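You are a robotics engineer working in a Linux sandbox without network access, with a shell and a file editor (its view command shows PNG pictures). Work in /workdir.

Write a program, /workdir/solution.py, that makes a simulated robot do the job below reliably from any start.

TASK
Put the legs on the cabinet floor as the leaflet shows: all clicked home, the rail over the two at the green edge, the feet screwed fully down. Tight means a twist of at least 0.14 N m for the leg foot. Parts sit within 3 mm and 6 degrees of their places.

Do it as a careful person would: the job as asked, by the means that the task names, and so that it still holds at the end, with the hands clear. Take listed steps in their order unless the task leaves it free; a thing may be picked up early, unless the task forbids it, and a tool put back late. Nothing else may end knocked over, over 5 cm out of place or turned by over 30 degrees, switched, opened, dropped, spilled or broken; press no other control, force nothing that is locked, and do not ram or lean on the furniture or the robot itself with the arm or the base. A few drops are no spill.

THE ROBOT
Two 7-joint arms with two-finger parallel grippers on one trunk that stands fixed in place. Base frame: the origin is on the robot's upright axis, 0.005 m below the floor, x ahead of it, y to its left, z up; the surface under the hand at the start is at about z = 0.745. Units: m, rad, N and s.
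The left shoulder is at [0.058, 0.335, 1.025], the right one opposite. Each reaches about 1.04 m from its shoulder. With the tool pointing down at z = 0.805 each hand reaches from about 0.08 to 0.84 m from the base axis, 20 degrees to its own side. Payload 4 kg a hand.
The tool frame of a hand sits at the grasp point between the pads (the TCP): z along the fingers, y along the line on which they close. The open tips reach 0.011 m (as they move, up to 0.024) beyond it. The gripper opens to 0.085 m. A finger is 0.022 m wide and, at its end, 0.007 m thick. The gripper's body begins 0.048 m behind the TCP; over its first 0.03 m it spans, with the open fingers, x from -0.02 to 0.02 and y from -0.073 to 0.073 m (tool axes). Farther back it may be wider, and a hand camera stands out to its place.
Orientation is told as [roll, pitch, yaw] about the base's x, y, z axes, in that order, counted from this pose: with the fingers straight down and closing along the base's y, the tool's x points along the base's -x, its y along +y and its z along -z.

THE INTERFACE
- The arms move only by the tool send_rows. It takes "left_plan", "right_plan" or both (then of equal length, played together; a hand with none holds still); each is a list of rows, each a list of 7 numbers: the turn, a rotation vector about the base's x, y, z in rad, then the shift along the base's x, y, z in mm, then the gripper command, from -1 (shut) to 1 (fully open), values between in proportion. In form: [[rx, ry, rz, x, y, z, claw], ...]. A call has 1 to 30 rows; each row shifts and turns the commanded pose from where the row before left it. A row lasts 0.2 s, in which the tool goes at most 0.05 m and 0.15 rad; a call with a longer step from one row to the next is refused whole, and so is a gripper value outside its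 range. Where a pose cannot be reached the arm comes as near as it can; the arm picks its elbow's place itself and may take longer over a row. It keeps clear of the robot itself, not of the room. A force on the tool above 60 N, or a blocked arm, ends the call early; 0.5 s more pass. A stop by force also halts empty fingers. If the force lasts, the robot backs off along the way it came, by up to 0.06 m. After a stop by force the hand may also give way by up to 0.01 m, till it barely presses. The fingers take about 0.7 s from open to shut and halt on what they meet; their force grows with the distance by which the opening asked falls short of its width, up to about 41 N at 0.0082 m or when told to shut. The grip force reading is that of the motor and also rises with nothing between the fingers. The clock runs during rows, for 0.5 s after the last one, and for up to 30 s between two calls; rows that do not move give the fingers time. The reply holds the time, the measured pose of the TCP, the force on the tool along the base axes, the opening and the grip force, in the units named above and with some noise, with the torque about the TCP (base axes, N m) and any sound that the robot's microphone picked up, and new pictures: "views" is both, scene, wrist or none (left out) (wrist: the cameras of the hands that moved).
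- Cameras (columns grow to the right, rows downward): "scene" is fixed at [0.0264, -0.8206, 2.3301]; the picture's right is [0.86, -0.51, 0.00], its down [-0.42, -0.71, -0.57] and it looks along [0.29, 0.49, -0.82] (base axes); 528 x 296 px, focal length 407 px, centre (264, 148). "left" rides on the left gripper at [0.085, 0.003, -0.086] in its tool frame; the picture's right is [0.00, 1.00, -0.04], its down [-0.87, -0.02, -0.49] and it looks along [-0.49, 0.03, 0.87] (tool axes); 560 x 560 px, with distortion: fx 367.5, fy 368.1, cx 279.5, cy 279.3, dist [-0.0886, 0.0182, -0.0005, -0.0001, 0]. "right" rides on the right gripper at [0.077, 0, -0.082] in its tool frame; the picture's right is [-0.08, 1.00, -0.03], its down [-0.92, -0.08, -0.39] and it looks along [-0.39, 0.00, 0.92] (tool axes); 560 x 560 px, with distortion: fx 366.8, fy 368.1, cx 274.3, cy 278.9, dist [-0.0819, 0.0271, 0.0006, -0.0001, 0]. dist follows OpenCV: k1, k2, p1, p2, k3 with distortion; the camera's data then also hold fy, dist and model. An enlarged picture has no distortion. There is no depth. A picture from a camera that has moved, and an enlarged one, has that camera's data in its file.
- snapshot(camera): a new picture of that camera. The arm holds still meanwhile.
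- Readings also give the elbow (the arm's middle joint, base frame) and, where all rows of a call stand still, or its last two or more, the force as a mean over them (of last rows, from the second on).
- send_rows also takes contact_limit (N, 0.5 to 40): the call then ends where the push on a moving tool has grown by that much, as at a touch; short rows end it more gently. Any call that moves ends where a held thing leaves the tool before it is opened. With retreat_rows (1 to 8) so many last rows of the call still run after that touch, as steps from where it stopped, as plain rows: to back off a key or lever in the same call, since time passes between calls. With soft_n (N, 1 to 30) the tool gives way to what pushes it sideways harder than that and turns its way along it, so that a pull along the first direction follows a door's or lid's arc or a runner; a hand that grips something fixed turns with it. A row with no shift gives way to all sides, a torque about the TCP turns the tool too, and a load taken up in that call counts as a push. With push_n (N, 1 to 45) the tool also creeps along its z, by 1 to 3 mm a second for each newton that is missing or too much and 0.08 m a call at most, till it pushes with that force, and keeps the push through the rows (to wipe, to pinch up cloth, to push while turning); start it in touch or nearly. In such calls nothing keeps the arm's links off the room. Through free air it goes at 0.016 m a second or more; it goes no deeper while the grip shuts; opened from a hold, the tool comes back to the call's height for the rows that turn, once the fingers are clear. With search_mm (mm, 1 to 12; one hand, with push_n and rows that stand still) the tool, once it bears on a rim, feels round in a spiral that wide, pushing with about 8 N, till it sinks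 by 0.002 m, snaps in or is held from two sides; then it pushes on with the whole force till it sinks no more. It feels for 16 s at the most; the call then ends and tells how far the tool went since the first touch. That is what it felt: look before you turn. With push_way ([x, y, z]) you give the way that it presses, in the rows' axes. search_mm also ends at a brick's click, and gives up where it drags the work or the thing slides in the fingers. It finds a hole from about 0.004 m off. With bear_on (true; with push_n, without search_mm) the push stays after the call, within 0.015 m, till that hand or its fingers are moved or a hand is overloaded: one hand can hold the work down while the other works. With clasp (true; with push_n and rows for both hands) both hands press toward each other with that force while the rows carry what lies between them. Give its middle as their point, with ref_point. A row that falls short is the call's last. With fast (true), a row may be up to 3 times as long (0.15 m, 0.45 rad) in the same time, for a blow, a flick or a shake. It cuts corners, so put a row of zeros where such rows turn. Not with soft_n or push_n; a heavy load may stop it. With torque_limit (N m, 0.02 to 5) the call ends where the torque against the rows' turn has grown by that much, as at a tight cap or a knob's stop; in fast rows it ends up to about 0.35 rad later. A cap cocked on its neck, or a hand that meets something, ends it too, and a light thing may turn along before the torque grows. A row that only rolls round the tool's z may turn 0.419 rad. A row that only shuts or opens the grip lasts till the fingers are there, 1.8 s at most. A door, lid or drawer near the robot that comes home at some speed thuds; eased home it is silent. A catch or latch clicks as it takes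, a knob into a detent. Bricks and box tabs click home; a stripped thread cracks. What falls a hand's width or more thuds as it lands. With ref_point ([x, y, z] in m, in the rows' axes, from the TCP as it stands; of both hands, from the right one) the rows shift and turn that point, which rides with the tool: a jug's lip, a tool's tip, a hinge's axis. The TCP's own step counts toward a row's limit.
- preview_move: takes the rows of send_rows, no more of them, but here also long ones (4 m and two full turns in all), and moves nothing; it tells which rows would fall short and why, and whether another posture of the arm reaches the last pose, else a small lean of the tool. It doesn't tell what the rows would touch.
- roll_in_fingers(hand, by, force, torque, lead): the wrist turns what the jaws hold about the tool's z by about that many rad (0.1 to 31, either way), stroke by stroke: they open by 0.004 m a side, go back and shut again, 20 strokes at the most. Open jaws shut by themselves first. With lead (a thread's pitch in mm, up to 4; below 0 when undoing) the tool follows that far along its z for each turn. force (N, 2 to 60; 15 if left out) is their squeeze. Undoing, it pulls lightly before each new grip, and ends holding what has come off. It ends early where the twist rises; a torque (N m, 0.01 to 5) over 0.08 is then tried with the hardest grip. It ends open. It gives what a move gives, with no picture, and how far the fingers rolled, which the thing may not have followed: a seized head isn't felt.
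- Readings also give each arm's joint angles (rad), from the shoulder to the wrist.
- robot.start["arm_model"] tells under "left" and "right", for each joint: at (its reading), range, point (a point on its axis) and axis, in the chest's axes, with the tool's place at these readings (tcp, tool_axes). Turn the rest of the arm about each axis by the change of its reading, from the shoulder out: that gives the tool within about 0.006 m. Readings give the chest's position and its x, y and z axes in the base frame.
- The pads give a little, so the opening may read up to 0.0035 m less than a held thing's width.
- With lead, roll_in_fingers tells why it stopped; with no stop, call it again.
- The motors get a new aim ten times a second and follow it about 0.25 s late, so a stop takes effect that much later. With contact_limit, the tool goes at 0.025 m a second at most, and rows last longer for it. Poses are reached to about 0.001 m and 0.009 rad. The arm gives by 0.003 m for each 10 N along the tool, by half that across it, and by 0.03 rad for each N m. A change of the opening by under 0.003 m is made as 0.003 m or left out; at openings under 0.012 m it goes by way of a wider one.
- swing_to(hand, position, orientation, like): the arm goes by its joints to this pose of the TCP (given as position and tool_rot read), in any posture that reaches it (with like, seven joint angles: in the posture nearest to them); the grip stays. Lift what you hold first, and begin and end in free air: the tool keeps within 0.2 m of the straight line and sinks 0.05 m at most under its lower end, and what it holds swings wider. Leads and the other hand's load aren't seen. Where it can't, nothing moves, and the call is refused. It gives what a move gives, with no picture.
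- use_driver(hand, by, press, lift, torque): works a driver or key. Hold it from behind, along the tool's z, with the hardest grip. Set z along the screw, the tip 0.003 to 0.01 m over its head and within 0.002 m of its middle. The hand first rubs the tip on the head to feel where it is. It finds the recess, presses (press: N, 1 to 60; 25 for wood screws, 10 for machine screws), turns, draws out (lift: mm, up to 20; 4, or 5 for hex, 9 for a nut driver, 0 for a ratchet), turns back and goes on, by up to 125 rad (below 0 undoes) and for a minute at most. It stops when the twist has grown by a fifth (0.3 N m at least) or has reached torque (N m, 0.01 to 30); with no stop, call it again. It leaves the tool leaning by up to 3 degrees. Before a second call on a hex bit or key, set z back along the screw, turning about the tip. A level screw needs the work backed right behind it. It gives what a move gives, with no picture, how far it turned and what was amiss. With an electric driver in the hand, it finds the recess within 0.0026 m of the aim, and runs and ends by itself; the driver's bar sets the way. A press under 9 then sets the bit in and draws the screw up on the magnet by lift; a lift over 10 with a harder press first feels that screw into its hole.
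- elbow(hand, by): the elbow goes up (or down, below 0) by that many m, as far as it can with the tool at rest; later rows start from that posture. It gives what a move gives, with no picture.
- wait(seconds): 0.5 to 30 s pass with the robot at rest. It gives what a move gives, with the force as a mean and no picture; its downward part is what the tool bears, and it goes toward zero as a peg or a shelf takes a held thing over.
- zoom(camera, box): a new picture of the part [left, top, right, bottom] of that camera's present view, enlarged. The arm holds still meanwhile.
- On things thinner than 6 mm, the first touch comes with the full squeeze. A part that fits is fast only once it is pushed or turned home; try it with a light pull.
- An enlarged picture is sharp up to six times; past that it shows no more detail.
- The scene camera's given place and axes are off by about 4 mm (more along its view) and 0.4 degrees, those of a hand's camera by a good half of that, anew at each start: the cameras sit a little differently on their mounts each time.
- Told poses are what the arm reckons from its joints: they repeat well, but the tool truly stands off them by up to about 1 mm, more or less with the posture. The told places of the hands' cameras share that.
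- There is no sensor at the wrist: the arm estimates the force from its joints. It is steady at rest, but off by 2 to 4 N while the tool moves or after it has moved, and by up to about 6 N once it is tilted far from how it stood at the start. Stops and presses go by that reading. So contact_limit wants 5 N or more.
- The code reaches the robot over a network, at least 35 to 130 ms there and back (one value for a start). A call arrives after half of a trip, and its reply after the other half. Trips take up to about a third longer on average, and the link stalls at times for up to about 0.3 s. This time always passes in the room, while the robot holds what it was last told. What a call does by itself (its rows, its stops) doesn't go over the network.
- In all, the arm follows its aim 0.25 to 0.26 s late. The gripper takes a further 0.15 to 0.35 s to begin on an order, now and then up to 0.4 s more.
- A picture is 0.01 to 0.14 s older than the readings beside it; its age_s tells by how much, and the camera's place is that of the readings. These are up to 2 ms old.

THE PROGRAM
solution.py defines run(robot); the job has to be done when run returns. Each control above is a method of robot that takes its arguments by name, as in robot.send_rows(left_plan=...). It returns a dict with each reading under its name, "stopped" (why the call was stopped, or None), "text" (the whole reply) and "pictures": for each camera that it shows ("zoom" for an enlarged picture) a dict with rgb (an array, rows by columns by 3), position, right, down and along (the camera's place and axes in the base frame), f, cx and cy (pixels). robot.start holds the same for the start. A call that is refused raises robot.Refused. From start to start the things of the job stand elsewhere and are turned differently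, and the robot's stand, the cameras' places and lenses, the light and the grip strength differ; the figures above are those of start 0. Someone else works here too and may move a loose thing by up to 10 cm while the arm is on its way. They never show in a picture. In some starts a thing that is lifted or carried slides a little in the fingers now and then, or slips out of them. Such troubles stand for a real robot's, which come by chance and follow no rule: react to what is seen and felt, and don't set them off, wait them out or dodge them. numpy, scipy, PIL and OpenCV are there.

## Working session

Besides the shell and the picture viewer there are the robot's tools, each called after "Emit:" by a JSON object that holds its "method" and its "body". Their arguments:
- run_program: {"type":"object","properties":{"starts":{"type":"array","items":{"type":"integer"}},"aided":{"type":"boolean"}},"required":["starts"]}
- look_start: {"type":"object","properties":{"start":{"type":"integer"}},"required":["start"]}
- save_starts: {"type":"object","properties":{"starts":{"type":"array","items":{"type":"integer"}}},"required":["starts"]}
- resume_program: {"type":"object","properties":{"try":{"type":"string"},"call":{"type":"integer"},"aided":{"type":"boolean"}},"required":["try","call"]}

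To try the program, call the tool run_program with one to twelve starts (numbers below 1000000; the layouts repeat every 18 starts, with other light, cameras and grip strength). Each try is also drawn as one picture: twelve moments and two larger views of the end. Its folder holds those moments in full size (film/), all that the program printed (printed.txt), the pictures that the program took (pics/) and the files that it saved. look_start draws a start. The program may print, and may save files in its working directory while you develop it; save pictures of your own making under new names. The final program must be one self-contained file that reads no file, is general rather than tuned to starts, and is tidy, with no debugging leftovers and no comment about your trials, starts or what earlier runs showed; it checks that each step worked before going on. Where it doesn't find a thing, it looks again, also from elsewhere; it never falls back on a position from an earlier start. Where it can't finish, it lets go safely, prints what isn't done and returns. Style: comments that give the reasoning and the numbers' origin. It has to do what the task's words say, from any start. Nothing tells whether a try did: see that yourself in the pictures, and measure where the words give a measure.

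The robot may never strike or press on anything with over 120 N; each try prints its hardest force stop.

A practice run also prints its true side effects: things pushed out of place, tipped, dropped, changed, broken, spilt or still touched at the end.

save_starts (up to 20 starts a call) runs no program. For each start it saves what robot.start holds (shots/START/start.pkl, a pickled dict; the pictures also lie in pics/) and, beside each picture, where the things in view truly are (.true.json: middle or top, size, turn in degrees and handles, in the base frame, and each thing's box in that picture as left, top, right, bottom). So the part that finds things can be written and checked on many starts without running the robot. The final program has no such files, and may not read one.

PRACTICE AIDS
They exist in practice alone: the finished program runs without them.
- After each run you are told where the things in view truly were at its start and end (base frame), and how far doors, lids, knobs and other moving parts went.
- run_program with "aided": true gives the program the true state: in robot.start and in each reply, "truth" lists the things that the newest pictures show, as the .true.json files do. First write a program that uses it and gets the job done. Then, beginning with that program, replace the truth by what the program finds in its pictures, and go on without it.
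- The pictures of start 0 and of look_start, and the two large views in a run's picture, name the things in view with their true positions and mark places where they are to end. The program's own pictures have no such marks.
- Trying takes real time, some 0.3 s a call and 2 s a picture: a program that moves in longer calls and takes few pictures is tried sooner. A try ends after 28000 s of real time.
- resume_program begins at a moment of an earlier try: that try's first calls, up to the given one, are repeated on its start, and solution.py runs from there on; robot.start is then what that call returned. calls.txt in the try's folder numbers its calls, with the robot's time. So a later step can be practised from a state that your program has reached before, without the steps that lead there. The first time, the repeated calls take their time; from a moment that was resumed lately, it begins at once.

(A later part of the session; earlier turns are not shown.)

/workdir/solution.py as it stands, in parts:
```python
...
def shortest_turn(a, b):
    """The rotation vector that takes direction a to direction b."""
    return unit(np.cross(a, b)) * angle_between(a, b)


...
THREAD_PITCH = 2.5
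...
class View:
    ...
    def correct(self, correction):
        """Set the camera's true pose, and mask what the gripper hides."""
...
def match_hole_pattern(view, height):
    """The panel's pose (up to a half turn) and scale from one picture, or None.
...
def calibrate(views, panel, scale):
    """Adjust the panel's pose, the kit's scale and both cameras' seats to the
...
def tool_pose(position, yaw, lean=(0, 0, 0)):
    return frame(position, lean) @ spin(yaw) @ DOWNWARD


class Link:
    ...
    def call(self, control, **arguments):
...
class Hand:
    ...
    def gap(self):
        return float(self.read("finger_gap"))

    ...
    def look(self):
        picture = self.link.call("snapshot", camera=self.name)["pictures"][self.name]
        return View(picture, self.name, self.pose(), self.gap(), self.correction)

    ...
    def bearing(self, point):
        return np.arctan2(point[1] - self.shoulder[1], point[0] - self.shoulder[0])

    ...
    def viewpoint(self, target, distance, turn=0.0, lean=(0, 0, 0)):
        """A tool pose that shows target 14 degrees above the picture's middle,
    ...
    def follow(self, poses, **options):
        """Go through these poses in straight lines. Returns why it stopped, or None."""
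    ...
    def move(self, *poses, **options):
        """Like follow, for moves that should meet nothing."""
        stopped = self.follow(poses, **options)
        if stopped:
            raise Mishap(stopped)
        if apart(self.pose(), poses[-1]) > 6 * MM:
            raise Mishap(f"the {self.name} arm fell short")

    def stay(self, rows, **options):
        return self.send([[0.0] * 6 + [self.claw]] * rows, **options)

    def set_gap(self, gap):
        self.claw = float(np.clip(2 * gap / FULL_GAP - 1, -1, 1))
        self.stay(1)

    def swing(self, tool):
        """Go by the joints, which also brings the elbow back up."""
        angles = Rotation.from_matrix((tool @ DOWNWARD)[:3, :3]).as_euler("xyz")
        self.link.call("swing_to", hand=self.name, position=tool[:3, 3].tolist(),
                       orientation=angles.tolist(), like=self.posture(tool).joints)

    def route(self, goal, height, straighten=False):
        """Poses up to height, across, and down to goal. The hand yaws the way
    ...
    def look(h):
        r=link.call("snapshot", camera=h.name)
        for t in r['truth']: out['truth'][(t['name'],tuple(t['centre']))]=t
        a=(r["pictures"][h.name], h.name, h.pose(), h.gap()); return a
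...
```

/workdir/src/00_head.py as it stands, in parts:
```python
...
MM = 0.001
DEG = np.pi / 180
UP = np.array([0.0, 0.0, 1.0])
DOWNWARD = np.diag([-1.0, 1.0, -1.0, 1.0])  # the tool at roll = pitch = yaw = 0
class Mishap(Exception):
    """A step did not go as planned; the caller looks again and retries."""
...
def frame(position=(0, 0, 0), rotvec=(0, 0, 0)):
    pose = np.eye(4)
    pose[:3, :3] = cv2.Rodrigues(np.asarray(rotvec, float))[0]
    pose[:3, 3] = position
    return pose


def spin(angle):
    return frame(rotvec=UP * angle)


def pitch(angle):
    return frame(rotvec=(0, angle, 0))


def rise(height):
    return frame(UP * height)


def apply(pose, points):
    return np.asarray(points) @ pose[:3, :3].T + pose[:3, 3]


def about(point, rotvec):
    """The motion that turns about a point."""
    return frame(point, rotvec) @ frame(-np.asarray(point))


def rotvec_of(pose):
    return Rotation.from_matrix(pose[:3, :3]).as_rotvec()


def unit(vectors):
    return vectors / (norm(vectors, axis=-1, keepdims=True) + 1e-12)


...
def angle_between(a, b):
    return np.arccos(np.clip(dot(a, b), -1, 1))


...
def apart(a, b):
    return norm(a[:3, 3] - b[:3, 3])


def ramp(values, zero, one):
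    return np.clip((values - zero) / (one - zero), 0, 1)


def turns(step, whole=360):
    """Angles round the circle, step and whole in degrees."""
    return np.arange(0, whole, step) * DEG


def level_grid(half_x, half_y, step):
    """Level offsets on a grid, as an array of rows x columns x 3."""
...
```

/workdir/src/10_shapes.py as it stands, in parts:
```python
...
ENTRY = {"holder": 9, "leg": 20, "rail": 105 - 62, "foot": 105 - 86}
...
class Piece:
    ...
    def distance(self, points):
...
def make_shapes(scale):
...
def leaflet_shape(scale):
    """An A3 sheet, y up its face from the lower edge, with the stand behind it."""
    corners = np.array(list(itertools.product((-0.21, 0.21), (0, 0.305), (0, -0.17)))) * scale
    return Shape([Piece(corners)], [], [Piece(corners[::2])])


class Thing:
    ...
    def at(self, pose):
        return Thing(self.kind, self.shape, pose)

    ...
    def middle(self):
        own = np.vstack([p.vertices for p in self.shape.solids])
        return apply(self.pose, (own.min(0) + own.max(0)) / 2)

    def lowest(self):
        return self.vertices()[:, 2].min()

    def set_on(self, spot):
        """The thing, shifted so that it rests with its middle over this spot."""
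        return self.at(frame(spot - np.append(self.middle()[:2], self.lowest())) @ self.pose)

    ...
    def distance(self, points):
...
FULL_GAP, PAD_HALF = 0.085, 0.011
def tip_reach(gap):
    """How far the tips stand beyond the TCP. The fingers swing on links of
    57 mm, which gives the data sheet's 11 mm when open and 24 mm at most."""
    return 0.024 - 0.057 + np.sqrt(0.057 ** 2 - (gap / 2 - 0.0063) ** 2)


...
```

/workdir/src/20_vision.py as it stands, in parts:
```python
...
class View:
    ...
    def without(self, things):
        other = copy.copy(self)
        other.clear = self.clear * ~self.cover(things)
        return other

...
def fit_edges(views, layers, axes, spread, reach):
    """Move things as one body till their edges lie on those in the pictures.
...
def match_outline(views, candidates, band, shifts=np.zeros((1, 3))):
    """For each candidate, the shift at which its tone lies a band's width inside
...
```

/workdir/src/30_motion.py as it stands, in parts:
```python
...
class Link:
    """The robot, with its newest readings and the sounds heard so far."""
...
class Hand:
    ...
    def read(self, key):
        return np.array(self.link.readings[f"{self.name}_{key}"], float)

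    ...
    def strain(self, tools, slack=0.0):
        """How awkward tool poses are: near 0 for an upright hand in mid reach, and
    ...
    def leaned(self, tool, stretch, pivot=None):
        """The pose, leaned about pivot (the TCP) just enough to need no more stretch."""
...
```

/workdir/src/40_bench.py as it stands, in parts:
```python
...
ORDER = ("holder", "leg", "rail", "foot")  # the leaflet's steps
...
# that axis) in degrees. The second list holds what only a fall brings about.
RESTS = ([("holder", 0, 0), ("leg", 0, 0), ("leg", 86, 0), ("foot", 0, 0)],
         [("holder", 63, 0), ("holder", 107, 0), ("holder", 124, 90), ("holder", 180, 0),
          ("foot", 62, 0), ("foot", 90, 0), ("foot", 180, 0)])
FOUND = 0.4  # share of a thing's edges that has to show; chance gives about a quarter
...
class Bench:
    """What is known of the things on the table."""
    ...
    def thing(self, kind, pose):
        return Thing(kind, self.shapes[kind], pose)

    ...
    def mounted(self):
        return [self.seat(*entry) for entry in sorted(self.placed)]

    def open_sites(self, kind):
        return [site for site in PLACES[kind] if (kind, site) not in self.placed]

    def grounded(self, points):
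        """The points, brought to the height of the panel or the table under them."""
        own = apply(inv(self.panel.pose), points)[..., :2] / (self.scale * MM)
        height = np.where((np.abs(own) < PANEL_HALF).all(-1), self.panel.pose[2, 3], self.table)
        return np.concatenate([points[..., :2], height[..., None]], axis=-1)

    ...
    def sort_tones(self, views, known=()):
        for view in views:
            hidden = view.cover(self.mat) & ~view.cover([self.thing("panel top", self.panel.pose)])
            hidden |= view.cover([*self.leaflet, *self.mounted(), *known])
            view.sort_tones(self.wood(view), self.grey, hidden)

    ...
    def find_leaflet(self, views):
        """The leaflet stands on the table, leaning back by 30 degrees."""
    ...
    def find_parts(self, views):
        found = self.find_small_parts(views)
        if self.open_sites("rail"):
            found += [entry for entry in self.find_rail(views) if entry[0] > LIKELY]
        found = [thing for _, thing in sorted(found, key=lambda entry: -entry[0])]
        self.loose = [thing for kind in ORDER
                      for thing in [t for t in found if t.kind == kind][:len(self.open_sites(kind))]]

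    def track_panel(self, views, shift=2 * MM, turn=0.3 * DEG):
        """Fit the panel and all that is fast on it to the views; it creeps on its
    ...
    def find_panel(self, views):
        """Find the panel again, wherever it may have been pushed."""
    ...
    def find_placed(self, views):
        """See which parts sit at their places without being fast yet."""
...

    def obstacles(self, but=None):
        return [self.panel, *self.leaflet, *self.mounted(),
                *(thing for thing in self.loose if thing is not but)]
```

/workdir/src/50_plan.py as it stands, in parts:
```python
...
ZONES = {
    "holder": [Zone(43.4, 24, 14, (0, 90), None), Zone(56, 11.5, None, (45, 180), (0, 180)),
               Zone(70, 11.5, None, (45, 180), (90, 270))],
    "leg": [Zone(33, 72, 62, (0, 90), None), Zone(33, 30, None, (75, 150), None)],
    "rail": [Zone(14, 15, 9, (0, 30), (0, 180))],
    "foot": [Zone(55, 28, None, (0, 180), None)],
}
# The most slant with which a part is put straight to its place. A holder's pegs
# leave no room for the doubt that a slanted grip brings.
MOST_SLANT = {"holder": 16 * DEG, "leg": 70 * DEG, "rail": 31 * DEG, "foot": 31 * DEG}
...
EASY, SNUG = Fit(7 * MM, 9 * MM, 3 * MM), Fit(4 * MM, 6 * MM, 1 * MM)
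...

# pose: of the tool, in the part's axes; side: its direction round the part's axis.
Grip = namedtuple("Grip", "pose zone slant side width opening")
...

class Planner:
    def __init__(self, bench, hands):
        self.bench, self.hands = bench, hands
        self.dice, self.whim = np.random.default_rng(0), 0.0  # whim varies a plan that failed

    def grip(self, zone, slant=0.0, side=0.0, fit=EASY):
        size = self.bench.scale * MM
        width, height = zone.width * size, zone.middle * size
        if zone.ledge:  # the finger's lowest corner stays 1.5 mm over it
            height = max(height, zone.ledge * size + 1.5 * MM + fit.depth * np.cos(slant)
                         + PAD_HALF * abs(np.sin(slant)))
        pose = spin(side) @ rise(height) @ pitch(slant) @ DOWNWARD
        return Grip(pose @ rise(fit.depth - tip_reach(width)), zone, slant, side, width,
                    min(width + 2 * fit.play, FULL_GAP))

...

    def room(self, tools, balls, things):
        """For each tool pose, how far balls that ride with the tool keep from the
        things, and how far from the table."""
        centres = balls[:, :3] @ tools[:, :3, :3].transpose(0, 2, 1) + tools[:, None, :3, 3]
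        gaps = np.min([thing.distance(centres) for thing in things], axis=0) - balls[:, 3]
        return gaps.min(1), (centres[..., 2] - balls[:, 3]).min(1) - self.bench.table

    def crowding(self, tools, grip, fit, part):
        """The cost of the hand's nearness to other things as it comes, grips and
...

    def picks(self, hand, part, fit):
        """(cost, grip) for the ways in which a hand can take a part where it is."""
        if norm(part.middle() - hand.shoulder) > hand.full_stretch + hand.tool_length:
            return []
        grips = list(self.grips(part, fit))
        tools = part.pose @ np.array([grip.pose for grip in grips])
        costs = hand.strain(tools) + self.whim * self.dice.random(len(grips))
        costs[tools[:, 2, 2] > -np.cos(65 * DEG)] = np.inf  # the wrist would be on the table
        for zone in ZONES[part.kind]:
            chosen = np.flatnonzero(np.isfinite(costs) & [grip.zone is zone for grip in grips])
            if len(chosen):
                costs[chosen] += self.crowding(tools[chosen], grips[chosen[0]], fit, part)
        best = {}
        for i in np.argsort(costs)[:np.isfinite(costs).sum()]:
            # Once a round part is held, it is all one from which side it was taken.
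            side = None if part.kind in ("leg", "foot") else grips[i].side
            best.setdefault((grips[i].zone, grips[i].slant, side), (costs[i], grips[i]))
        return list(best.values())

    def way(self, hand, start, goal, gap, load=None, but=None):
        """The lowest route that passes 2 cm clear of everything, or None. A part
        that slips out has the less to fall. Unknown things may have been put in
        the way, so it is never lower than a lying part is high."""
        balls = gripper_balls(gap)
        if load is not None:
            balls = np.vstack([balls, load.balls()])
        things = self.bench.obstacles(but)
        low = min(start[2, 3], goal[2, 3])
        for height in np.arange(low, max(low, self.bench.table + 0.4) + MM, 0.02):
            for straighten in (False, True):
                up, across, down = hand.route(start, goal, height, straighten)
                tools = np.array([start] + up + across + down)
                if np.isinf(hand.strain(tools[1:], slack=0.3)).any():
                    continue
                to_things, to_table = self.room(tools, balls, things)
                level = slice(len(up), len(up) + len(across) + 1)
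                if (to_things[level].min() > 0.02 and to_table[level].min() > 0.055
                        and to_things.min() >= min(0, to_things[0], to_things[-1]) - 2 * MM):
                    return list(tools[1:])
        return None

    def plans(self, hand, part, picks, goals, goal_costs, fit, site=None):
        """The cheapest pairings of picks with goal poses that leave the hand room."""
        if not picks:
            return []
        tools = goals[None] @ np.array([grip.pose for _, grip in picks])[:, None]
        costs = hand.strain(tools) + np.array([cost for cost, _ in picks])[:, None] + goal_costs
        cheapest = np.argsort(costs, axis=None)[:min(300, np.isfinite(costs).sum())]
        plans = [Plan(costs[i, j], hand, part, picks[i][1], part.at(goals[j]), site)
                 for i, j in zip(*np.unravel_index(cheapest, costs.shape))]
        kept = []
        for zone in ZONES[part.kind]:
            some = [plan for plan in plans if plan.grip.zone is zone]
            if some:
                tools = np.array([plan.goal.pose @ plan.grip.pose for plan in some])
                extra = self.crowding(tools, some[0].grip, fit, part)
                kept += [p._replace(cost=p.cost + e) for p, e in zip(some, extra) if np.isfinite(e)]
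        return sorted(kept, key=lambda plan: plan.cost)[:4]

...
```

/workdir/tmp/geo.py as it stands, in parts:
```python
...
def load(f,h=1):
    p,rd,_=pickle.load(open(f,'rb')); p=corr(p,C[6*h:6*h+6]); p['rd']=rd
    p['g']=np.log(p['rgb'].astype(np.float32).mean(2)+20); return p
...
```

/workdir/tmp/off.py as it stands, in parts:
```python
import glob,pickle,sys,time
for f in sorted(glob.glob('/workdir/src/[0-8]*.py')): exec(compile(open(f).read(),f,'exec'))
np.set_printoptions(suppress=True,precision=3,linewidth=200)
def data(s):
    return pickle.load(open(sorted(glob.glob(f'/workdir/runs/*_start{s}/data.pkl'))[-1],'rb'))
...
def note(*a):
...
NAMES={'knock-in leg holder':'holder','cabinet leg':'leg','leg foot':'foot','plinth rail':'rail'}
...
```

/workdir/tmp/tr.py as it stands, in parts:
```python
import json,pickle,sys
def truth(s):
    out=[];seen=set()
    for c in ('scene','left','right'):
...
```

```bash
cd /workdir && python3 - <<'EOF'
p='src/10_shapes.py'; s=open(p).read()
s=s.replace('''    def lowest(self):''','''    def balls(self):
        """Points (x, y, z, 0) in its own axes, 2 cm apart at most, that stand for it."""
        spans = [[np.linspace(m - h, m + h, int(h / 0.01) + 2) for m, h in zip(p.middle, p.half)]
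                 for p in self.shape.solids]
        return np.array([point for span in spans for point in itertools.product(*span, [0])])

    def lowest(self):''')
open(p,'w').write(s)
p='src/40_bench.py'; s=open(p).read()
s=s.replace('("leg", 86, 0)','("leg", 86, 90)').replace('("foot", 62, 0), ("foot", 90, 0)','("foot", 62, 90), ("foot", 90, 90)')
a=s.index('    def obstacles(self')
s=s[:a]+'''    def obstacles(self, but=None):
        things = [self.panel, *self.leaflet, *self.mounted(), *self.loose]
        return [t for t in things if but is None or t.kind != but.kind or apart(t.pose, but.pose) > 0.025]

    def look_again(self, view, part):
        """How a loose part has shifted and turned on the table since it was last seen."""
        view = view.without(thing for thing in self.loose if thing is not part)
        self.sort_tones([view])
        turned = [part.at(about(part.middle(), UP * turn * DEG) @ part.pose)
                  for turn in ((0, -6, 6, -12, 12) if part.kind == "holder" or part.tilt() > 0.3 else [0])]
        score, found = match_outline([view], turned, 4 * MM,
                                     level_grid(0.021, 0.021, 3 * MM).reshape(-1, 3))[0]
        if match_outline([view], [part], 4 * MM)[0][0] > 0.85 * score:
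            found = part
        motion, share = fit_edges([view], [[found]], frame(found.middle()),
                                  [3 * MM, 3 * MM, 0, 0, 0, 4 * DEG], 4 * MM)
        motion = motion @ found.pose @ inv(part.pose)
        note("look again", part.kind, score, share, (apply(motion, part.middle()) - part.middle()) / MM, rotvec_of(motion)[2] / DEG)
        note_picture("again", view, [part.at(motion @ part.pose)])
        if share < FOUND:
            raise Mishap(f"the {part.kind} is no longer where it was")
        return motion

    def height_over_seat(self, view, kind, site):
        """How far over its seat a part at its site is seen to sit."""
        self.track_panel([view])
        seat = self.seat(kind, site)
        view = view.without(self.loose)
        fits = []
        for lift in np.arange(0, 13, 4) * MM:
            motion, share = fit_edges([view], [[seat.at(rise(lift) @ seat.pose)]], seat.pose,
                                      [0.1 * MM, 0.1 * MM, 4 * MM, 0, 0, 0], 3 * MM)
            fits.append((share, lift + motion[2, 3]))
        share, lift = max(fits)
        note("height", kind, site, share, lift / MM)
        note_picture("height", view, [seat.at(rise(lift) @ seat.pose), self.panel])
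        if share < FOUND:
            raise Mishap(f"the {kind} does not sit at its place")
        return lift


'''
open(p,'w').write(s)

p='src/50_plan.py'; s=open(p).read()
a=s.index('# pose: of the tool'); b=s.index('class Planner')
s=s[:a]+'''Grip = namedtuple("Grip", "pose zone slant width opening")  # pose: the tool's, in the part's axes
# start: the tool's pose as it grips; goal: the part as it is to be let go;
# site: None where that is only a stop on its way.
Plan = namedtuple("Plan", "cost hand part grip start goal site", defaults=(None, None))


'''+s[b:]
a=s.index('    def grip(self'); b=s.index('    def room(self')
s=s[:a]+'''    def grip(self, zone, slant=0.0, fit=EASY):
        size = self.bench.scale * MM
        width, height = zone.width * size, zone.middle * size
        if zone.ledge:  # the finger's lowest corner stays 2 mm over it
            height = max(height, zone.ledge * size + 2 * MM + fit.depth * np.cos(slant)
                         + PAD_HALF * abs(np.sin(slant)))
        pose = rise(height) @ pitch(slant) @ DOWNWARD @ rise(fit.depth - tip_reach(width))
        return Grip(pose, zone, slant, width, min(width + 2 * fit.play, FULL_GAP))

'''+s[b:]
a=s.index('    def picks(self'); b=s.index('    def way(self')
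s=s[:a]+'''    def picks(self, hand, part, fit):
        """Plans without a goal yet: the ways in which a hand can take a part."""
        up, best = part.pose[2, :3], {}
        for zone in ZONES[part.kind]:
            sides = (np.array(zone.sides) * DEG if zone.sides
                     else np.arctan2(up[1], up[0]) * (abs(up[2]) < 0.9) + turns(15 if abs(up[2]) > 0.9 else 4))
            spins = np.array([spin(side) for side in sides])
            for slant in np.arange(-172.5, 181, 7.5):
                if not zone.slants[0] <= abs(slant) <= zone.slants[1]:
                    continue
                grip = self.grip(zone, slant * DEG, fit)
                tools = part.pose @ spins @ grip.pose
                costs = hand.strain(tools) + self.whim * self.dice.random(len(tools))
                able = np.flatnonzero(np.isfinite(costs) & (tools[:, 2, 2] < -0.4))
                if len(able):
                    costs[able] += self.crowding(tools[able], grip, fit, part)
                for i in able[np.isfinite(costs[able])]:
                    # Once a round part is held, it is all one from which side it was taken.
                    side = 0 if part.kind in ROUND else sides[i]
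                    plan = Plan(costs[i], hand, part, grip._replace(pose=spin(side) @ grip.pose), tools[i])
                    best[zone, slant, side] = min(plan, best.get((zone, slant, side), plan), key=cost_of)
        return list(best.values())

    def top_grip(self, part):
        """A plan to grip a part along its axis, as it sits at its site."""
        grip, plans = self.grip(ZONES[part.kind][0]), []
        for hand in self.hands:
            tools = np.array([hand.leaned(part.pose @ spin(side) @ grip.pose, hand.full_stretch,
                                          part.middle()) for side in turns(30)])
            lean = angle_between(tools[:, :3, 2], -UP)
            costs = hand.strain(tools) + self.crowding(tools, grip, SNUG, part) + 50 * lean
            costs += apart(hand.pose(), part.pose)  # rather the hand that is there already
            if np.isfinite(costs.min()) and lean[0] < 8 * DEG:
                plans.append(Plan(costs.min(), hand, part, grip, tools[costs.argmin()]))
        if not plans:
            raise Mishap(f"no hand reaches the {part.kind} from above")
        return min(plans, key=cost_of)

'''+s[b:]
a=s.index('    def plans(self')
s=s[:a]+'''    def pair(self, picks, goals, goal_costs, fit, site=None):
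        """The cheapest pairings of one hand's picks of one part with goal poses."""
        if not picks:
            return []
        hand, part = picks[0].hand, picks[0].part
        tools = goals[None] @ np.array([pick.grip.pose for pick in picks])[:, None]
        costs = hand.strain(tools) + np.array([pick.cost for pick in picks])[:, None] + goal_costs
        cheapest = np.argsort(costs, axis=None)[:min(150, np.isfinite(costs).sum())]
        pairs, plans = list(zip(*np.unravel_index(cheapest, costs.shape))), []
        for zone in ZONES[part.kind]:
            some = [(i, j) for i, j in pairs if picks[i].grip.zone is zone]
            if some:
                extra = self.crowding(tools[tuple(zip(*some))], picks[some[0][0]].grip, fit, part)
                plans += [picks[i]._replace(cost=costs[i, j] + more, goal=part.at(goals[j]), site=site)
                          for (i, j), more in zip(some, extra) if np.isfinite(more)]
        return sorted(plans, key=cost_of)[:4]

    def can_carry(self, plan):
        return self.way(plan.hand, plan.start, self.before_goal(plan), plan.grip.width,
                        plan.part.at(inv(plan.grip.pose)), plan.part)

    def before_goal(self, plan):
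        """Where the hand stops for a look: its camera then sees the goal past the part."""
        lift = 0.035 + (ENTRY[plan.part.kind] * self.bench.scale * MM if plan.site else 0.02)
        return plan.hand.leaned(rise(lift) @ plan.goal.pose @ plan.grip.pose, plan.hand.full_stretch)

    def direct_plan(self, parts, fit):
        """A plan that takes one of the parts straight to a site. The sites that
        only one hand reaches go first, so that no part need change hands for them."""
        plans = []
        for part, hand in itertools.product(parts, self.hands):
            kind = part.kind
            picks = [pick for pick in self.picks(hand, part, fit)
                     if pick.grip.zone is ZONES[kind][0] and abs(pick.grip.slant) < MOST_SLANT[kind]]
            for site in self.bench.open_sites(kind):
                seat = self.bench.seat(kind, site).pose
                goals = np.array([seat @ spin(yaw) for yaw in turns(15 if kind in ROUND else 180)])
                remoteness = max(norm(seat[:3, 3] - other.shoulder) for other in self.hands)
                plans += self.pair(picks, goals, -20 * remoteness, fit, site)
        return next(filter(self.can_carry, sorted(plans, key=cost_of)[:20]), None)

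    def free_spots(self, part, hand):
        """Places on the panel or the bare table, well in from its edges, where a part
        can be set down: (cost, place). Near an open site and roomy is cheap."""
        bench = self.bench
        spots = apply(bench.area, level_grid(0.48, 0.18, 0.03).reshape(-1, 3) + (0, 0.09, 0))
        spots = bench.grounded(spots)
        rims = bench.grounded(spots[:, None] + level_grid(0.06, 0.06, 0.06).reshape(-1, 3))
        others = [thing for thing in bench.obstacles(but=part) if thing is not bench.panel]
        room = np.min([np.ones(len(spots))] + [t.distance(spots + UP * 0.04) for t in others], axis=0)
        seats = [bench.seat(part.kind, site).pose[:2, 3] for site in bench.open_sites(part.kind)]
        costs = 5 * norm(spots[:, None, :2] - seats, axis=2).min(1) + 2 * ramp(room, 0.1, 0.05)
        costs[(np.ptp(rims[..., 2], axis=1) > 0) | (room < 0.05)
              | (norm(spots - hand.shoulder, axis=1) > 0.85)] = np.inf
        chosen = []
        while len(chosen) < 6 and np.isfinite(costs).any():
            chosen.append((costs.min(), spots[costs.argmin()]))
            costs[norm(spots - chosen[-1][1], axis=1) < 0.08] = np.inf
        return chosen

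    def resting_plans(self, picks, fit):
        """Plans that set a part down on a free spot, as near upright as may be. Let
        go at a tilt of 20 degrees, a holder or a foot still stands up by itself."""
        if not picks:
            return []
        hand, part = picks[0].hand, picks[0].part
        rests = {(0, 0)} | {rest[1:] for rest in RESTS[0] + RESTS[1] if rest[0] == part.kind}
        if part.kind in ("holder", "foot"):
            rests |= {(20, 0), (20, 90)}
        lying = [part.at(frame(rotvec=(way * DEG, 0, 0)) @ spin(turn * DEG)).set_on(np.zeros(3))
                 for tilt, turn in rests if tilt * DEG < part.tilt() + 0.3 for way in {tilt, -tilt}]
        poses = np.array([spin(yaw) @ thing.pose for thing in lying for yaw in turns(15)])
        others = [t for t in self.bench.obstacles(but=part) if t is not self.bench.panel]
        plans = []
        for spot_cost, spot in self.free_spots(part, hand):
            goals = frame(spot) @ poses
            # A lying part is taken from its top end, which had better point at the arm.
            away = poses[:, :3, 2] @ unit((spot - hand.shoulder) * (1, 1, 0))
            costs = spot_cost + 4 * angle_between(poses[:, :3, 2], UP) + 2 * away
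            if others:
                costs[self.room(goals, part.balls(), others)[0] < 0.015] = np.inf
            plans += self.pair(picks, goals, costs, fit)[:1]
        return plans

    def relay_plan(self, parts, fit):
        """A plan that brings one of the parts to where it can be taken better."""
        plans = [plan for part, hand in itertools.product(parts, self.hands)
                 for plan in self.resting_plans(self.picks(hand, part, fit), fit)]
        fallback = None
        for plan in filter(self.can_carry, sorted(plans, key=cost_of)[:12]):
            was, plan.part.pose = plan.part.pose, plan.goal.pose
            sequel = self.direct_plan([plan.part], EASY)
            plan.part.pose = was
            if sequel:
                return plan
            fallback = fallback or plan
        return fallback

    def next_plan(self, kind):
        parts = [thing for thing in self.bench.loose if thing.kind == kind]
        for fit in (EASY, SNUG):
            plan = self.direct_plan(parts, fit) or self.relay_plan(parts, fit)
            if plan:
                return plan
        raise Mishap(f"no {kind} can be taken" if parts else f"no {kind} is to be seen")


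'''
s=s.replace('''class Planner:''','''def cost_of(plan):
    return plan.cost


class Planner:''')
s=s.replace('''# The most slant''','''ROUND = ("leg", "foot")
# The most slant''')
open(p,'w').write(s)
EOF
cat > tmp/t6.py <<'EOF'
from off import *
from tr import truth
class FR:
    class Refused(Exception): pass
    def __init__(s,st): s.start=st
    def snapshot(s,camera): return {'pictures':s.start['pictures']}
def world(s):
    st=pickle.load(open(f'/workdir/shots/{s}/start.pkl','rb')); link=Link(FR(st)); hands=[Hand(link,n) for n in ('left','right')]
    T=truth(s); P=[t for t in T if 'panel' in t['name']][0]; sc=P['size'][0]/0.368
    pose=frame((*P['centre'][:2],P['foot_top_z'][1]),UP*P['yaw']*DEG)
    B=Bench.__new__(Bench); B.scale=sc; B.shapes=make_shapes(sc); B.panel=B.thing('panel',pose); B.table=pose[2,3]-0.016*sc-0.003; B.area=pose@rise(B.table-pose[2,3]); B.mat=[]; B.placed=set(); B.fast=set()
    L=[t for t in T+truth((s+18)%36)+(list(data(s%18)['truth'].values()) if s%18<13 else []) if t['name']=='leaflet']
    if L: L=L[0]; w,dp,h=L['size']; base=frame((*L['centre'][:2],B.table),UP*L['yaw']*DEG)@frame((0,-dp/2,0))
    else: w=0.42; base=B.area@frame((0,0.25,0))
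    B.leaflet=[Thing('leaflet',leaflet_shape(w/0.42),base@frame(rotvec=(60*DEG,0,0)))]
    B.loose=[B.thing(NAMES[t['name']],spin(t['yaw']*DEG)@pitch(-t['tilt']*DEG)).set_on(np.array([*t['centre'][:2],B.table])) for t in T if t['name'] in NAMES]
    return B,hands
def play(B,hands,kinds=ORDER):
    PL=Planner(B,hands); out=[]
    for kind in kinds:
        n=0
        while B.open_sites(kind) and n<14:
            n+=1
            try: p=PL.next_plan(kind)
            except Mishap as m: out.append('FAIL '+str(m)+str([t.middle() for t in B.loose if t.kind==kind])); return out
            ln=lambda T: angle_between(T[:3,2],-UP)/DEG
            out.append('%s%s%.0f/%.0f%s%s'%(p.hand.name[0].upper(),kind[0],ln(p.start),ln(p.goal.pose@p.grip.pose),'' if p.site else '>rest%.0f'%(p.goal.tilt()/DEG),'!' if p.grip.opening-p.grip.width<0.009 else ''))
            if p.site:
                B.loose.remove(p.part); B.placed.add((kind,p.site))
                if kind=='foot':
                    g=PL.top_grip(p.goal.at(rise(0.008)@p.goal.pose))
                    if ln(g.start)>0.1: out[-1]+='(top %.1f)'%ln(g.start)
            else: p.part.pose=p.goal.pose
    return out
if __name__=='__main__':
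  for s in map(int,sys.argv[1:]):
    t=time.time(); print(s,' '.join(play(*world(s))),'t%.0f'%(time.time()-t),flush=True)
EOF
export OMP_NUM_THREADS=1 OPENBLAS_NUM_THREADS=1; cd tmp; python3 t6.py 0 1 2 3 4 5 6 7 8 > o1.txt 2>&1 & python3 t6.py 9 10 11 12 13 14 15 16 17 > o2.txt 2>&1; wait; cat o1.txt o2.txt
```

```text
0 Lh0/0 Lh8/8 Lh0/0 Lh0/0 Ll15/15 Ll34/52 Rl42/45 Ll6/4>rest86 Rl27/60 Rr0/0 Lf8/8 Rf8/8 Lf8/8 Lf15/15 t7
1 Lh0/0 Rh8/8 Lh8/8 Lh8/8 Rl15/15 Rl34/52 Ll16/4>rest86 Rl41/45 Rl27/12>rest86! Ll41/45 Rr0/0 Lf8/8 Rf0/0 Lf15/15 Lf15/15 t16
2 Rh8/8 Rh8/8 Lh0/0 Lh8/8 Rl34/52 Rl19/68 Ll22/68 Rl9/4>rest86 Rl19/68 Rr0/0 Rf0/0 Rf0/0 Rf8/8 Rf8/8 t7
3 Lh0/0 Lh8/8 Rh0/0 Rh15/15 Ll41/45 Rl26/60 Ll34/52 Ll20/68 Rr0/0 Lf0/0 Rf0/0 Lf0/0 Lf8/8 t6
4 Rh0/0 Rh8/8 Lh0/0 Lh8/8 Ll41/45 Rl26/60 Ll22/68 Rl4/4>rest86 Ll41/45 Rr0/0 Rf0/0 Rf0/0 Lf0/0 Rf8/8 t7
5 Lh0/0 Rh8/8 Lh8/8 Lh15/15 Rl15/15 Ll41/45 Rl24/68 Ll1/4>rest86 Rl27/60 Rr0/0 Lf8/8 Rf0/0 Rf0/0 Rf0/0 t7
6 Rh8/8 Lh0/0 Rh8/8 Rh8/8 Rl8/8 Rl20/68 Ll4/4>rest86 Rl41/45 Ll12/12>rest86 Ll34/52 Rr0/0 Rf8/8 Lf0/0 Lf15/15 Rf23/23 t7
7 Lh0/0 Lh8/8 Lh8/8 Lh8/8 Ll34/52 Rl28/60 Rl27/60 Ll12/12>rest86 Rl26/60 Rr0/0 Lf8/8 Rf0/0 Rf0/0 Rf8/8 t7
8 Lh8/8 Rh15/15 Lh8/8 Rh15/15 Rl34/52 Ll19/68 Ll13/4>rest86 Rl49/38 Rl4/4>rest86 Ll20/68 Rr0/0 Lf8/8 Rf0/0 Lf8/8 Rf8/8 t8
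9 Lh0/0 Rh0/0 Rh8/8 Lh0/0 Rl15/15 Ll34/52 Rl4/4>rest86 Ll41/45 Ll12/12>rest86 Ll22/68 Rr8/8 Lf0/0 Rf0/0 Lf8/8 Rf23/23 t7
10 Rh0/0 Lh0/0 Lh0/0 Lh8/8 Ll34/52 Ll34/52 Rl13/4>rest86 Ll41/45 Ll20/4>rest86 Rl34/52 Rr0/0 Rf8/8 Lf8/8 Rf8/8 Rf8/8 t7
11 Lh0/0 Lh8/8 Lh8/8 Lh8/8 Rl34/52 Ll34/52 Ll26/60 Rl19/68 Rr0/0 Lf0/0 Rf8/8 Rf8/8 Rf0/0 t5
12 Lh0/0 Lh8/8 Rh8/8 Rh8/8 Ll26/60 Rl27/60 Ll12/75>rest0 Ll0/0 Rl19/19>rest86 Ll28/60 Rr0/0 Lf8/8 Rf0/0 Lf8/8 Lf15/15 t7
13 Rh0/0 Lh8/8 Lh0/0 Lh8/8 Ll41/45 Ll41/45 Rl34/52 Rl20/68 Rr0/0 Rf0/0 Rf8/8 Rf8/8 FAIL no foot can be taken[array([ 0.861, -0.414,  0.766])] t6
14 Rh8/8 Lh0/0 Lh0/0 Rh8/8 Rl41/45 Ll27/60 Ll34/52 Rl22/68 Rr0/0 Rf0/0 Lf8/8 Rf0/0 Rf0/0 t6
15 Rh8/8 Lh0/0 Lh8/8 Rh0/0 Ll41/45 Rl26/60 Ll34/52 Rl24/4>rest86! Ll26/60 Rr0/0 Rf0/0 Lf0/0 Lf8/8 Rf15/15 t7
16 Rh8/8 Lh0/0 Lh8/8 Rh8/8 Ll41/45 Ll41/45 Rl35/52 Rl12/12>rest86 Ll35/52 Rr0/0 Rf0/0 Lf15/15 Rf0/0 Rf0/0 t7
17 Rh0/0 Lh8/8 Lh8/8 Lh8/8 Rl23/23 Rl26/60 Ll22/68 Rl27/12>rest86! Ll26/60 Rr0/0 Rf0/0 Lf8/8 Rf0/0 Lf0/0 t7
```

```bash
cd /workdir && cat > src/60_job.py <<'EOF'
# ---------------------------------------------------------------- the job

TABLE_MIDDLE = np.array([0.56, 0.0, 0.76])  # where to look first: mid reach, on the table
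HIGH = 0.97  # a hand at this height passes over all but the leaflet
TOUCH = 6  # N; just over the error of the force reading
PUSH = 45  # N; the most that a push fit takes
TIGHT = 0.21  # N m; half as much again as asked, for the error of the reading
MOST_MISHAPS, MOST_IN_A_ROW = 30, 8


class Job:
    def __init__(self, robot):
        self.link = Link(robot)
        self.hands = [Hand(self.link, name) for name in ("left", "right")]
        self.bench = self.planner = None

    # Moving about

    def park(self, hand):
        """Out of the other arm's way, off the table's front corner."""
        place = (0.36, hand.side * 0.52, 1.08)
        rest = tool_pose(place, hand.bearing(place) + np.pi)
        if apart(hand.pose(), rest) > 0.01:
            way = self.planner and self.planner.way(hand, hand.pose(), rest, hand.gap())
            if way:
                hand.follow(way)
            elif hand.pose()[2, 3] < HIGH:
                hand.follow(hand.route(hand.pose(), rest, HIGH, False)[0], contact_limit=15)
            hand.swing(rest)

    def take_turn(self, hand):
        for other in self.hands:
            if other is not hand:
                self.park(other)

    def travel(self, hand, goal):
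        self.take_turn(hand)
        way = self.planner.way(hand, hand.pose(), goal, hand.gap(), hand.load)
        if way is None and hand.load is None:
            self.park(hand)
            way = self.planner.way(hand, hand.pose(), goal, hand.gap())
        if way is None:
            raise Mishap(f"the {hand.name} hand finds no clear way")
        hand.move(*way)

    def look_from(self, hand, tool):
        self.take_turn(hand)
        hand.move(*itertools.chain(*hand.route(hand.pose(), tool, HIGH, False)))
        return hand.look()

    # Looking round

    def panel_views(self, hand, middle):
        """Views of the panel from five sides: (distance, turn, outward lean)."""
        outward = unit((middle - hand.shoulder) * (1, 1, 0))
        return [self.look_from(hand, hand.viewpoint(middle, distance, turn, outward * lean))
                for distance, turn, lean in ((0.38, -2.4, 0), (0.38, -1.2, 0.4), (0.33, 0, 0),
                                             (0.38, 1.2, -0.4), (0.38, 2.4, 0))]

    def side_views(self, hand, middle, offset):
        """Six overlapping views of the table on a hand's side of the panel."""
        targets = [np.array([x + offset, middle[1] + hand.side * (y - abs(offset)), middle[2]])
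                   for x, y in ((0.45, 0.3), (0.65, 0.3), (0.85, 0.3),
                                (0.85, 0.52), (0.65, 0.52), (0.45, 0.52))]
        return [self.look_from(hand, hand.viewpoint(target, 0.41)) for target in targets]

    def first_sight(self):
        hand = self.hands[0]
        for x, y in ((0, 0), (0, 0.17), (0, -0.17), (0.12, 0), (-0.1, 0), (0, 0.34), (0, -0.3)):
            view = self.look_from(hand, hand.viewpoint(TABLE_MIDDLE + (x, y, 0), 0.45))
            found = match_hole_pattern(view, TABLE_MIDDLE[2])
            if found:
                return found
        raise Mishap("the panel is not to be seen")

    def feel_height(self, hand, point):
        """The height at which the shut fingertips touch the panel at a point. Cameras
        that point down can't tell their own offset along the tool from this height."""
        tool = tool_pose(point + UP * tip_reach(0), hand.bearing(point) + np.pi)
        self.take_turn(hand)
        hand.set_gap(0)
        hand.move(*itertools.chain(*hand.route(hand.pose(), rise(0.012) @ tool, HIGH, False)))
        hand.stay(3)
        unloaded = hand.read("contact_force")[2]
        touched = hand.follow([rise(z) @ tool for z in np.arange(0.011, -0.012, -MM)],
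                              contact_limit=TOUCH)
        hand.stay(3)
        give = (hand.read("contact_force")[2] - unloaded) * 0.3 * MM  # the arm's give per N
        height = hand.pose()[2, 3] - tip_reach(0)
        note("feel", hand.name, height, give, point[2], hand.read("contact_force"), unloaded)
        hand.move(hand.leaned(rise(0.15) @ tool, hand.full_stretch - 0.015))
        hand.set_gap(FULL_GAP)
        if not touched:
            raise Mishap("the panel is not where it was seen")
        return height

    def get_bearings(self):
        for hand in self.hands:
            self.park(hand)
        panel, scale = self.first_sight()
        views = [view for hand in self.hands for view in self.panel_views(hand, panel[:3, 3])]
        panel, scale, _ = calibrate(views, panel, scale, height_doubt=1)
        panel[2, 3] = np.mean([self.feel_height(hand, panel[:3, 3]) for hand in self.hands[::-1]])
        panel, scale, corrections = calibrate(views, panel, scale, height_doubt=0.1 * MM)
        note("panel", panel[:3, 3], rotvec_of(panel)[2] / DEG, scale, [c[:3, 3] / MM for c in corrections.values()])
        for hand in self.hands:
            hand.correction = corrections[hand.name]
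        for view in views:
            view.correct(corrections[view.hand_name])
        self.bench = Bench(panel, scale, views)
        self.planner = Planner(self.bench, self.hands)
        self.survey(views)

    def survey(self, panel_views=(), attempt=0):
        """Find everything anew; each further attempt looks from a little elsewhere."""
        bench, views = self.bench, list(panel_views)
        for hand in self.hands:
            if not panel_views:
                views += self.panel_views(hand, bench.panel.pose[:3, 3])
            views += self.side_views(hand, bench.panel.pose[:3, 3], (0, 0.05, -0.05)[attempt % 3])
        note_views("survey", views, bench)
        if not panel_views:
            bench.find_panel(views)
        bench.find_leaflet(views)
        bench.find_placed(views)
        bench.find_parts(views)
        note_parts(bench)

    # Taking and leaving

    def hover(self, plan):
        """Bring the open hand before a part, and look at it."""
        hand = plan.hand
        self.travel(hand, hand.leaned(plan.start @ rise(-HOVER), hand.full_stretch,
                                      plan.part.middle()))
        return hand.look()

    def grasp(self, hand, tool, grip, kind):
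        hand.set_gap(grip.opening)
        way = [hand.leaned(tool @ rise(-back), hand.full_stretch, tool[:3, 3])
               for back in (HOVER - 0.01, 0.03, 0)]
        stopped = hand.follow(way, contact_limit=TOUCH + 3)
        note("grasp", stopped, (hand.pose() - tool)[:3, 3] / MM)
        if apart(hand.pose(), tool) > 4 * MM:
            raise Mishap(f"the fingers met something on their way to the {kind}")
        hand.set_gap(0)
        note("gap", hand.gap(), grip.width, hand.read("contact_force"))
        if not -6 * MM < hand.gap() - grip.width < 3 * MM:  # the pads give by up to 3.5 mm
            raise Mishap(f"the fingers missed the {kind}")

    def let_go(self, hand):
        """Open the fingers, draw them back, and open them fully."""
        hand.load = None
        hand.set_gap(hand.gap() + 2 * EASY.play)
        tool = hand.pose()
        hand.follow([hand.leaned(tool @ rise(-back), hand.full_stretch, tool[:3, 3])
                     for back in (0.01, 0.03, HOVER)])
        hand.set_gap(FULL_GAP)

    def look_at_load(self, hand, view):
        """See how the part sits in the fingers: it may have slid down or turned
        between the pads, but it stays centred between them."""
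        tool, held = hand.pose(), hand.held()
        pads = tool @ rise(tip_reach(hand.gap()) - EASY.depth)
        spread = [3 * MM, 0.7 * MM, 3 * MM, 1 * DEG, 5 * DEG, 1 * DEG]
        if held.kind == "holder":
            spread[5] = 5 * DEG  # its socket is round
        best = 0, held
        for slide, turn in itertools.product((0, 7 * MM, 14 * MM), (0, -12 * DEG, 12 * DEG)):
            guess = held.at(rise(-slide) @ pads @ pitch(turn) @ inv(pads) @ held.pose)
            motion, share = fit_edges([view], [[guess]], pads, spread, 5 * MM)
            if share > best[0] + 0.05:
                best = share, guess.at(motion @ guess.pose)
            if share > CERTAIN:
                break
        share, seen = best
        note("in hand", held.kind, share, (inv(pads) @ seen.pose @ inv(held.pose) @ pads)[:3, 3] / MM, rotvec_of(inv(pads) @ seen.pose @ inv(held.pose) @ pads) / DEG)
        note_picture("load", view, [seen])
        if share < FOUND:
            raise Mishap(f"the {held.kind} does not sit right in the fingers")
        hand.load = seen.at(inv(tool) @ seen.pose)

    def aim(self, hand, goal):
        """The tool pose that brings the load to a goal; a round part may be at any turn."""
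        held = hand.held().pose
        if goal.kind in ROUND:
            motion = (frame(goal.pose[:3, 3], shortest_turn(held[:3, 2], goal.pose[:3, 2]))
                      @ frame(-held[:3, 3]))
        else:
            motion = goal.pose @ inv(held)
        return motion @ hand.pose()

    def lower(self, hand, goal, entry):
        """Lower the load from over its goal till it rests. Returns how far it is short."""
        tool = self.aim(hand, goal)
        first, *rest = (hand.leaned(rise(lift) @ tool, hand.full_stretch, goal.pose[:3, 3] + UP * lift)
                        for lift in np.linspace(entry + 6 * MM, -4 * MM, 4))
        hand.move(rise(0.015) @ first, first)
        stopped = hand.follow(rest, contact_limit=TOUCH)
        short = hand.held().pose[2, 3] - goal.pose[2, 3]
        note("lower", bool(stopped), short / MM, (hand.pose() - tool)[:2, 3] / MM, hand.read("contact_force"), self.link.sounds)
        return short

    def set_down(self, hand):
        """After a mishap: put the load on a free spot, else on what is under it."""
        held = hand.held()
        grip = self.planner.grip(ZONES[held.kind][0])._replace(pose=inv(hand.load.pose))
        plans = self.planner.resting_plans([Plan(0, hand, held, grip, hand.pose())], SNUG)
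        plan = next(filter(self.planner.can_carry, sorted(plans, key=cost_of)), None)
        if plan:
            self.travel(hand, self.planner.before_goal(plan))
        hand.follow([rise(self.bench.table - hand.held().lowest()) @ hand.pose()],
                    contact_limit=TOUCH)

    # The steps

    def bring(self, kind):
        """Bring a part to its site, or a step nearer to it."""
        plan = self.planner.next_plan(kind)
        hand, part, bench = plan.hand, plan.part, self.bench
        note("PLAN", self.link.readings["time"], hand.name, kind, part.middle(), "slant", plan.grip.slant / DEG, "to", plan.site or plan.goal.middle(), "cost", plan.cost)
        motion = bench.look_again(self.hover(plan), part)
        part.pose = motion @ part.pose
        if apart(motion @ plan.start, plan.start) > 5 * MM or norm(rotvec_of(motion)) > 5 * DEG:
            return  # it has moved, so the plan is made again
        self.grasp(hand, motion @ plan.start, plan.grip, kind)
        hand.load = part.at(inv(hand.pose()) @ motion @ plan.start @ inv(plan.grip.pose))
        bench.loose.remove(part)
        self.link.sounds.clear()
        self.travel(hand, self.planner.before_goal(plan))
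        if plan.site:
            self.insert(plan)
        else:
            self.look_at_load(hand, hand.look())
            self.lower(hand, plan.goal, 5 * MM)
            self.let_go(hand)
            bench.loose.append(plan.goal)

    def insert(self, plan):
        """Put the load into its site, and press it home if the grip is fit for that."""
        hand, kind, bench = plan.hand, plan.part.kind, self.bench
        entry = ENTRY[kind] * bench.scale * MM
        on_panel = inv(bench.panel.pose) @ plan.goal.pose
        for _ in range(3):
            view = hand.look()
            self.look_at_load(hand, view)
            note_picture("site", view, [bench.panel, *bench.mounted()])
            if bench.track_panel([view.without([hand.held()])]) < FOUND:
                raise Mishap("the panel is no longer where it was")
            short = self.lower(hand, plan.goal.at(bench.panel.pose @ on_panel), entry)
            if kind == "holder":  # its pegs' tips enter too little to be felt
                entered = self.press(hand)
            else:
                entered = short < (5 * MM if kind == "rail" else entry - 6 * MM)
            if entered:
                break
            hand.move(self.planner.before_goal(plan))
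        else:
            raise Mishap(f"the {kind} does not go into its place")
        bench.placed.add((kind, plan.site))
        done = kind in ("holder", "rail")
        if not done and abs(plan.grip.slant) < (10 * DEG if kind == "leg" else 1 * DEG):
            done = self.fasten(hand, kind)
        self.let_go(hand)
        if done:
            self.check(hand, kind, plan.site)

    def press(self, hand):
        """Push straight down. Returns whether the part has clicked."""
        for _ in range(2):
            reply = hand.stay(4, push_n=PUSH, push_way=(-UP).tolist())
            note("press", reply["stopped"], hand.pose()[:3, 3], hand.read("contact_force"), self.link.sounds)
            if any("snap" in sound or "click" in sound for sound in self.link.sounds):
                return True
        return False

    def screw(self, hand):
        """Turn a foot down. Returns whether it has come tight; that takes three turns."""
        hand.load = None
        for _ in range(2):
            reply = self.link.call("roll_in_fingers", hand=hand.name, by=31, torque=TIGHT,
                                   lead=THREAD_PITCH * self.bench.scale)
            note("screw", reply["stopped"], reply.get("fingers rolled"), hand.pose()[:3, 3], hand.read("torque"), self.link.sounds)
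            if reply["stopped"]:
                return "torque asked" in reply["stopped"]
        return False

    def fasten(self, hand, kind):
        return self.screw(hand) if kind == "foot" else self.press(hand)

    def check(self, hand, kind, site):
        """Look whether a part that felt or sounded fast is down on its seat."""
        if kind == "rail":
            self.travel(hand, hand.viewpoint(self.bench.seat(kind, site).middle(), 0.33))
        else:
            hand.follow([hand.leaned(hand.pose() @ frame((0.03, 0, 0)), hand.full_stretch - 0.01)])
        lift = self.bench.height_over_seat(hand.look(), kind, site)
        if lift > 3.5 * MM:
            raise Mishap(f"the {kind} stands {lift / MM:.0f} mm over its seat")
        self.bench.fast.add((kind, site))

    def finish(self, kind, site):
        """Grip a part that sits at its site from above, and make it fast."""
        plan = self.planner.top_grip(self.bench.seat(kind, site))
        hand = plan.hand
        note("FINISH", self.link.readings["time"], hand.name, kind, site)
        if kind != "rail":
            was = self.bench.panel.pose
            lift = self.bench.height_over_seat(self.hover(plan), kind, site)
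            self.grasp(hand, rise(lift) @ self.bench.panel.pose @ inv(was) @ plan.start, plan.grip, kind)
            done = self.fasten(hand, kind)
            self.let_go(hand)
            if not done and kind == "foot":
                raise Mishap("the foot has not come tight")
        self.check(hand, kind, site)

    def undone(self):
        return [(kind, site) for kind in ORDER for site in PLACES[kind]
                if self.bench is None or (kind, site) not in self.bench.fast]

    def step(self):
        kind = self.undone()[0][0]
        waiting = self.bench.placed - self.bench.fast
        if waiting:
            self.finish(*min(waiting))
        else:
            self.bring(kind)

    def clear_hands(self):
        for hand in self.hands:
            if hand.load is not None and hand.gap() > 5 * MM:
                try:
                    self.set_down(hand)
                except Mishap as mishap:
                    print(f"While setting a part down: {mishap}.")
            if hand.claw < 1:
                self.let_go(hand)
        for hand in self.hands:
            self.park(hand)

    def work(self):
        mishaps, in_a_row, upset = 0, 0, False
        for _ in range(150):
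            left = len(self.undone())
            if not left or mishaps >= MOST_MISHAPS or in_a_row >= MOST_IN_A_ROW:
                break
            try:
                if upset:
                    self.clear_hands()
                if self.bench is None:
                    self.get_bearings()
                elif upset:
                    self.survey(attempt=in_a_row - 1)
                upset = False
                self.planner.whim = 0.5 * max(in_a_row - 1, 0)
                self.step()
                note_state(self)
            except Mishap as mishap:
                print(f"Looking again, because {mishap}.")
                mishaps, in_a_row, upset = mishaps + 1, in_a_row + 1, True
            if len(self.undone()) < left:
                in_a_row = 0
        self.clear_hands()


def run(robot):
    job = Job(robot)
    job.work()
    for kind, (x, y) in job.undone():
        print(f"Not done: the {kind} at ({x}, {y}) mm from the panel's middle.")
    if not job.undone():
        print("All parts are home and the feet are tight.")
EOF
cat > src/90_debug.py <<'EOF'


# DEBUG ONLY
import pickle, time, traceback
np.set_printoptions(suppress=True, precision=4, linewidth=250)
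_n = [0]; _calls = [0]; _log = []
def print(*a):
    _log.append(' '.join(str(x) for x in a))
def note(*a):
    print(f'[{_calls[0]}]', *[np.round(x, 4 if np.abs(x).max() < 1.5 else 1) if isinstance(x, (float, np.ndarray, np.floating)) else x for x in a])
def _pack(v):
    d = dict(v.__dict__); d.pop('tones'); d['rgb'] = cv2.imencode('.png', d['rgb'])[1]; d['clear'] = cv2.imencode('.png', d['clear'])[1]; return d
def note_picture(name, view, things):
    _n[0] += 1; print(f'      pic {_n[0]:03d}_{name}')
    pickle.dump((_pack(view), [(t.kind, t.pose) for t in things], _bench(_job[0].bench)), open(f'd{_n[0]:03d}_{name}.pkl', 'wb'))
def _bench(b):
    return dict(scale=b.scale, panel=b.panel.pose, table=b.table, area=b.area, grey=b.grey, placed=set(b.placed), fast=set(b.fast), loose=[(t.kind, t.pose) for t in b.loose],
                leaflet=[(t.shape.solids[0].half[0] / 0.21, t.pose) for t in b.leaflet], mat=[t.shape.solids[0].vertices for t in b.mat])
def note_views(name, views, bench):
    _n[0] += 1; print(f'      views {_n[0]:03d}_{name}')
    pickle.dump(([_pack(v) for v in views], _bench(bench)), open(f'd{_n[0]:03d}_{name}.pkl', 'wb'))
def note_parts(bench):
    print('PARTS', *[f'{t.kind[0]}{np.round(t.middle(), 3)}T{t.tilt() / DEG:.0f}' for t in bench.loose], 'placed', bench.placed - bench.fast)
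def note_state(job):
    pass
_job = [None]
_call = Link.call
def _counted(self, control, **k):
    _calls[0] += 1
    r = _call(self, control, **k)
    if r.get('heard') and r['heard'] != 'snap': note('HEARD', r['heard'], control)
    if r.get('stopped') and 'as much as was asked' not in r['stopped'] and control == 'send_rows': note('STOPPED', r['stopped'])
    return r
Link.call = _counted
_init = Job.__init__
def _init2(self, robot):
    _job[0] = self; _init(self, robot)
Job.__init__ = _init2
_run = run
def run(robot):
    import builtins
    t = time.process_time()
    try:
        _run(robot)
    except Exception:
        print(traceback.format_exc()[-900:])
    finally:
        open('log.txt', 'w').write('\n'.join(_log) + '\n')
        builtins.print('\n'.join(l[:150] for l in _log if not l.startswith(('[', '  ', 'PARTS')))[-900:], 'cpu %.0f' % (time.process_time() - t))
EOF
cat > build.py <<'EOF'
import glob,re,sys
final='final' in sys.argv
s=''.join(open(f).read() for f in sorted(glob.glob('/workdir/src/[0-8]*.py' if final else '/workdir/src/*.py')))
if final: s=re.sub(r'^ *note(_\w+)?\(.*\n','',s,flags=re.M)
for a in sys.argv[1:]:
    if '=' in a: s+='\n'+a+'\n'
open('/workdir/solution.py','w').write(s); compile(s,'solution.py','exec'); print(len(s.splitlines()),'lines')
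EOF
python3 build.py MOST_MISHAPS=3
```

```text
1712 lines
```

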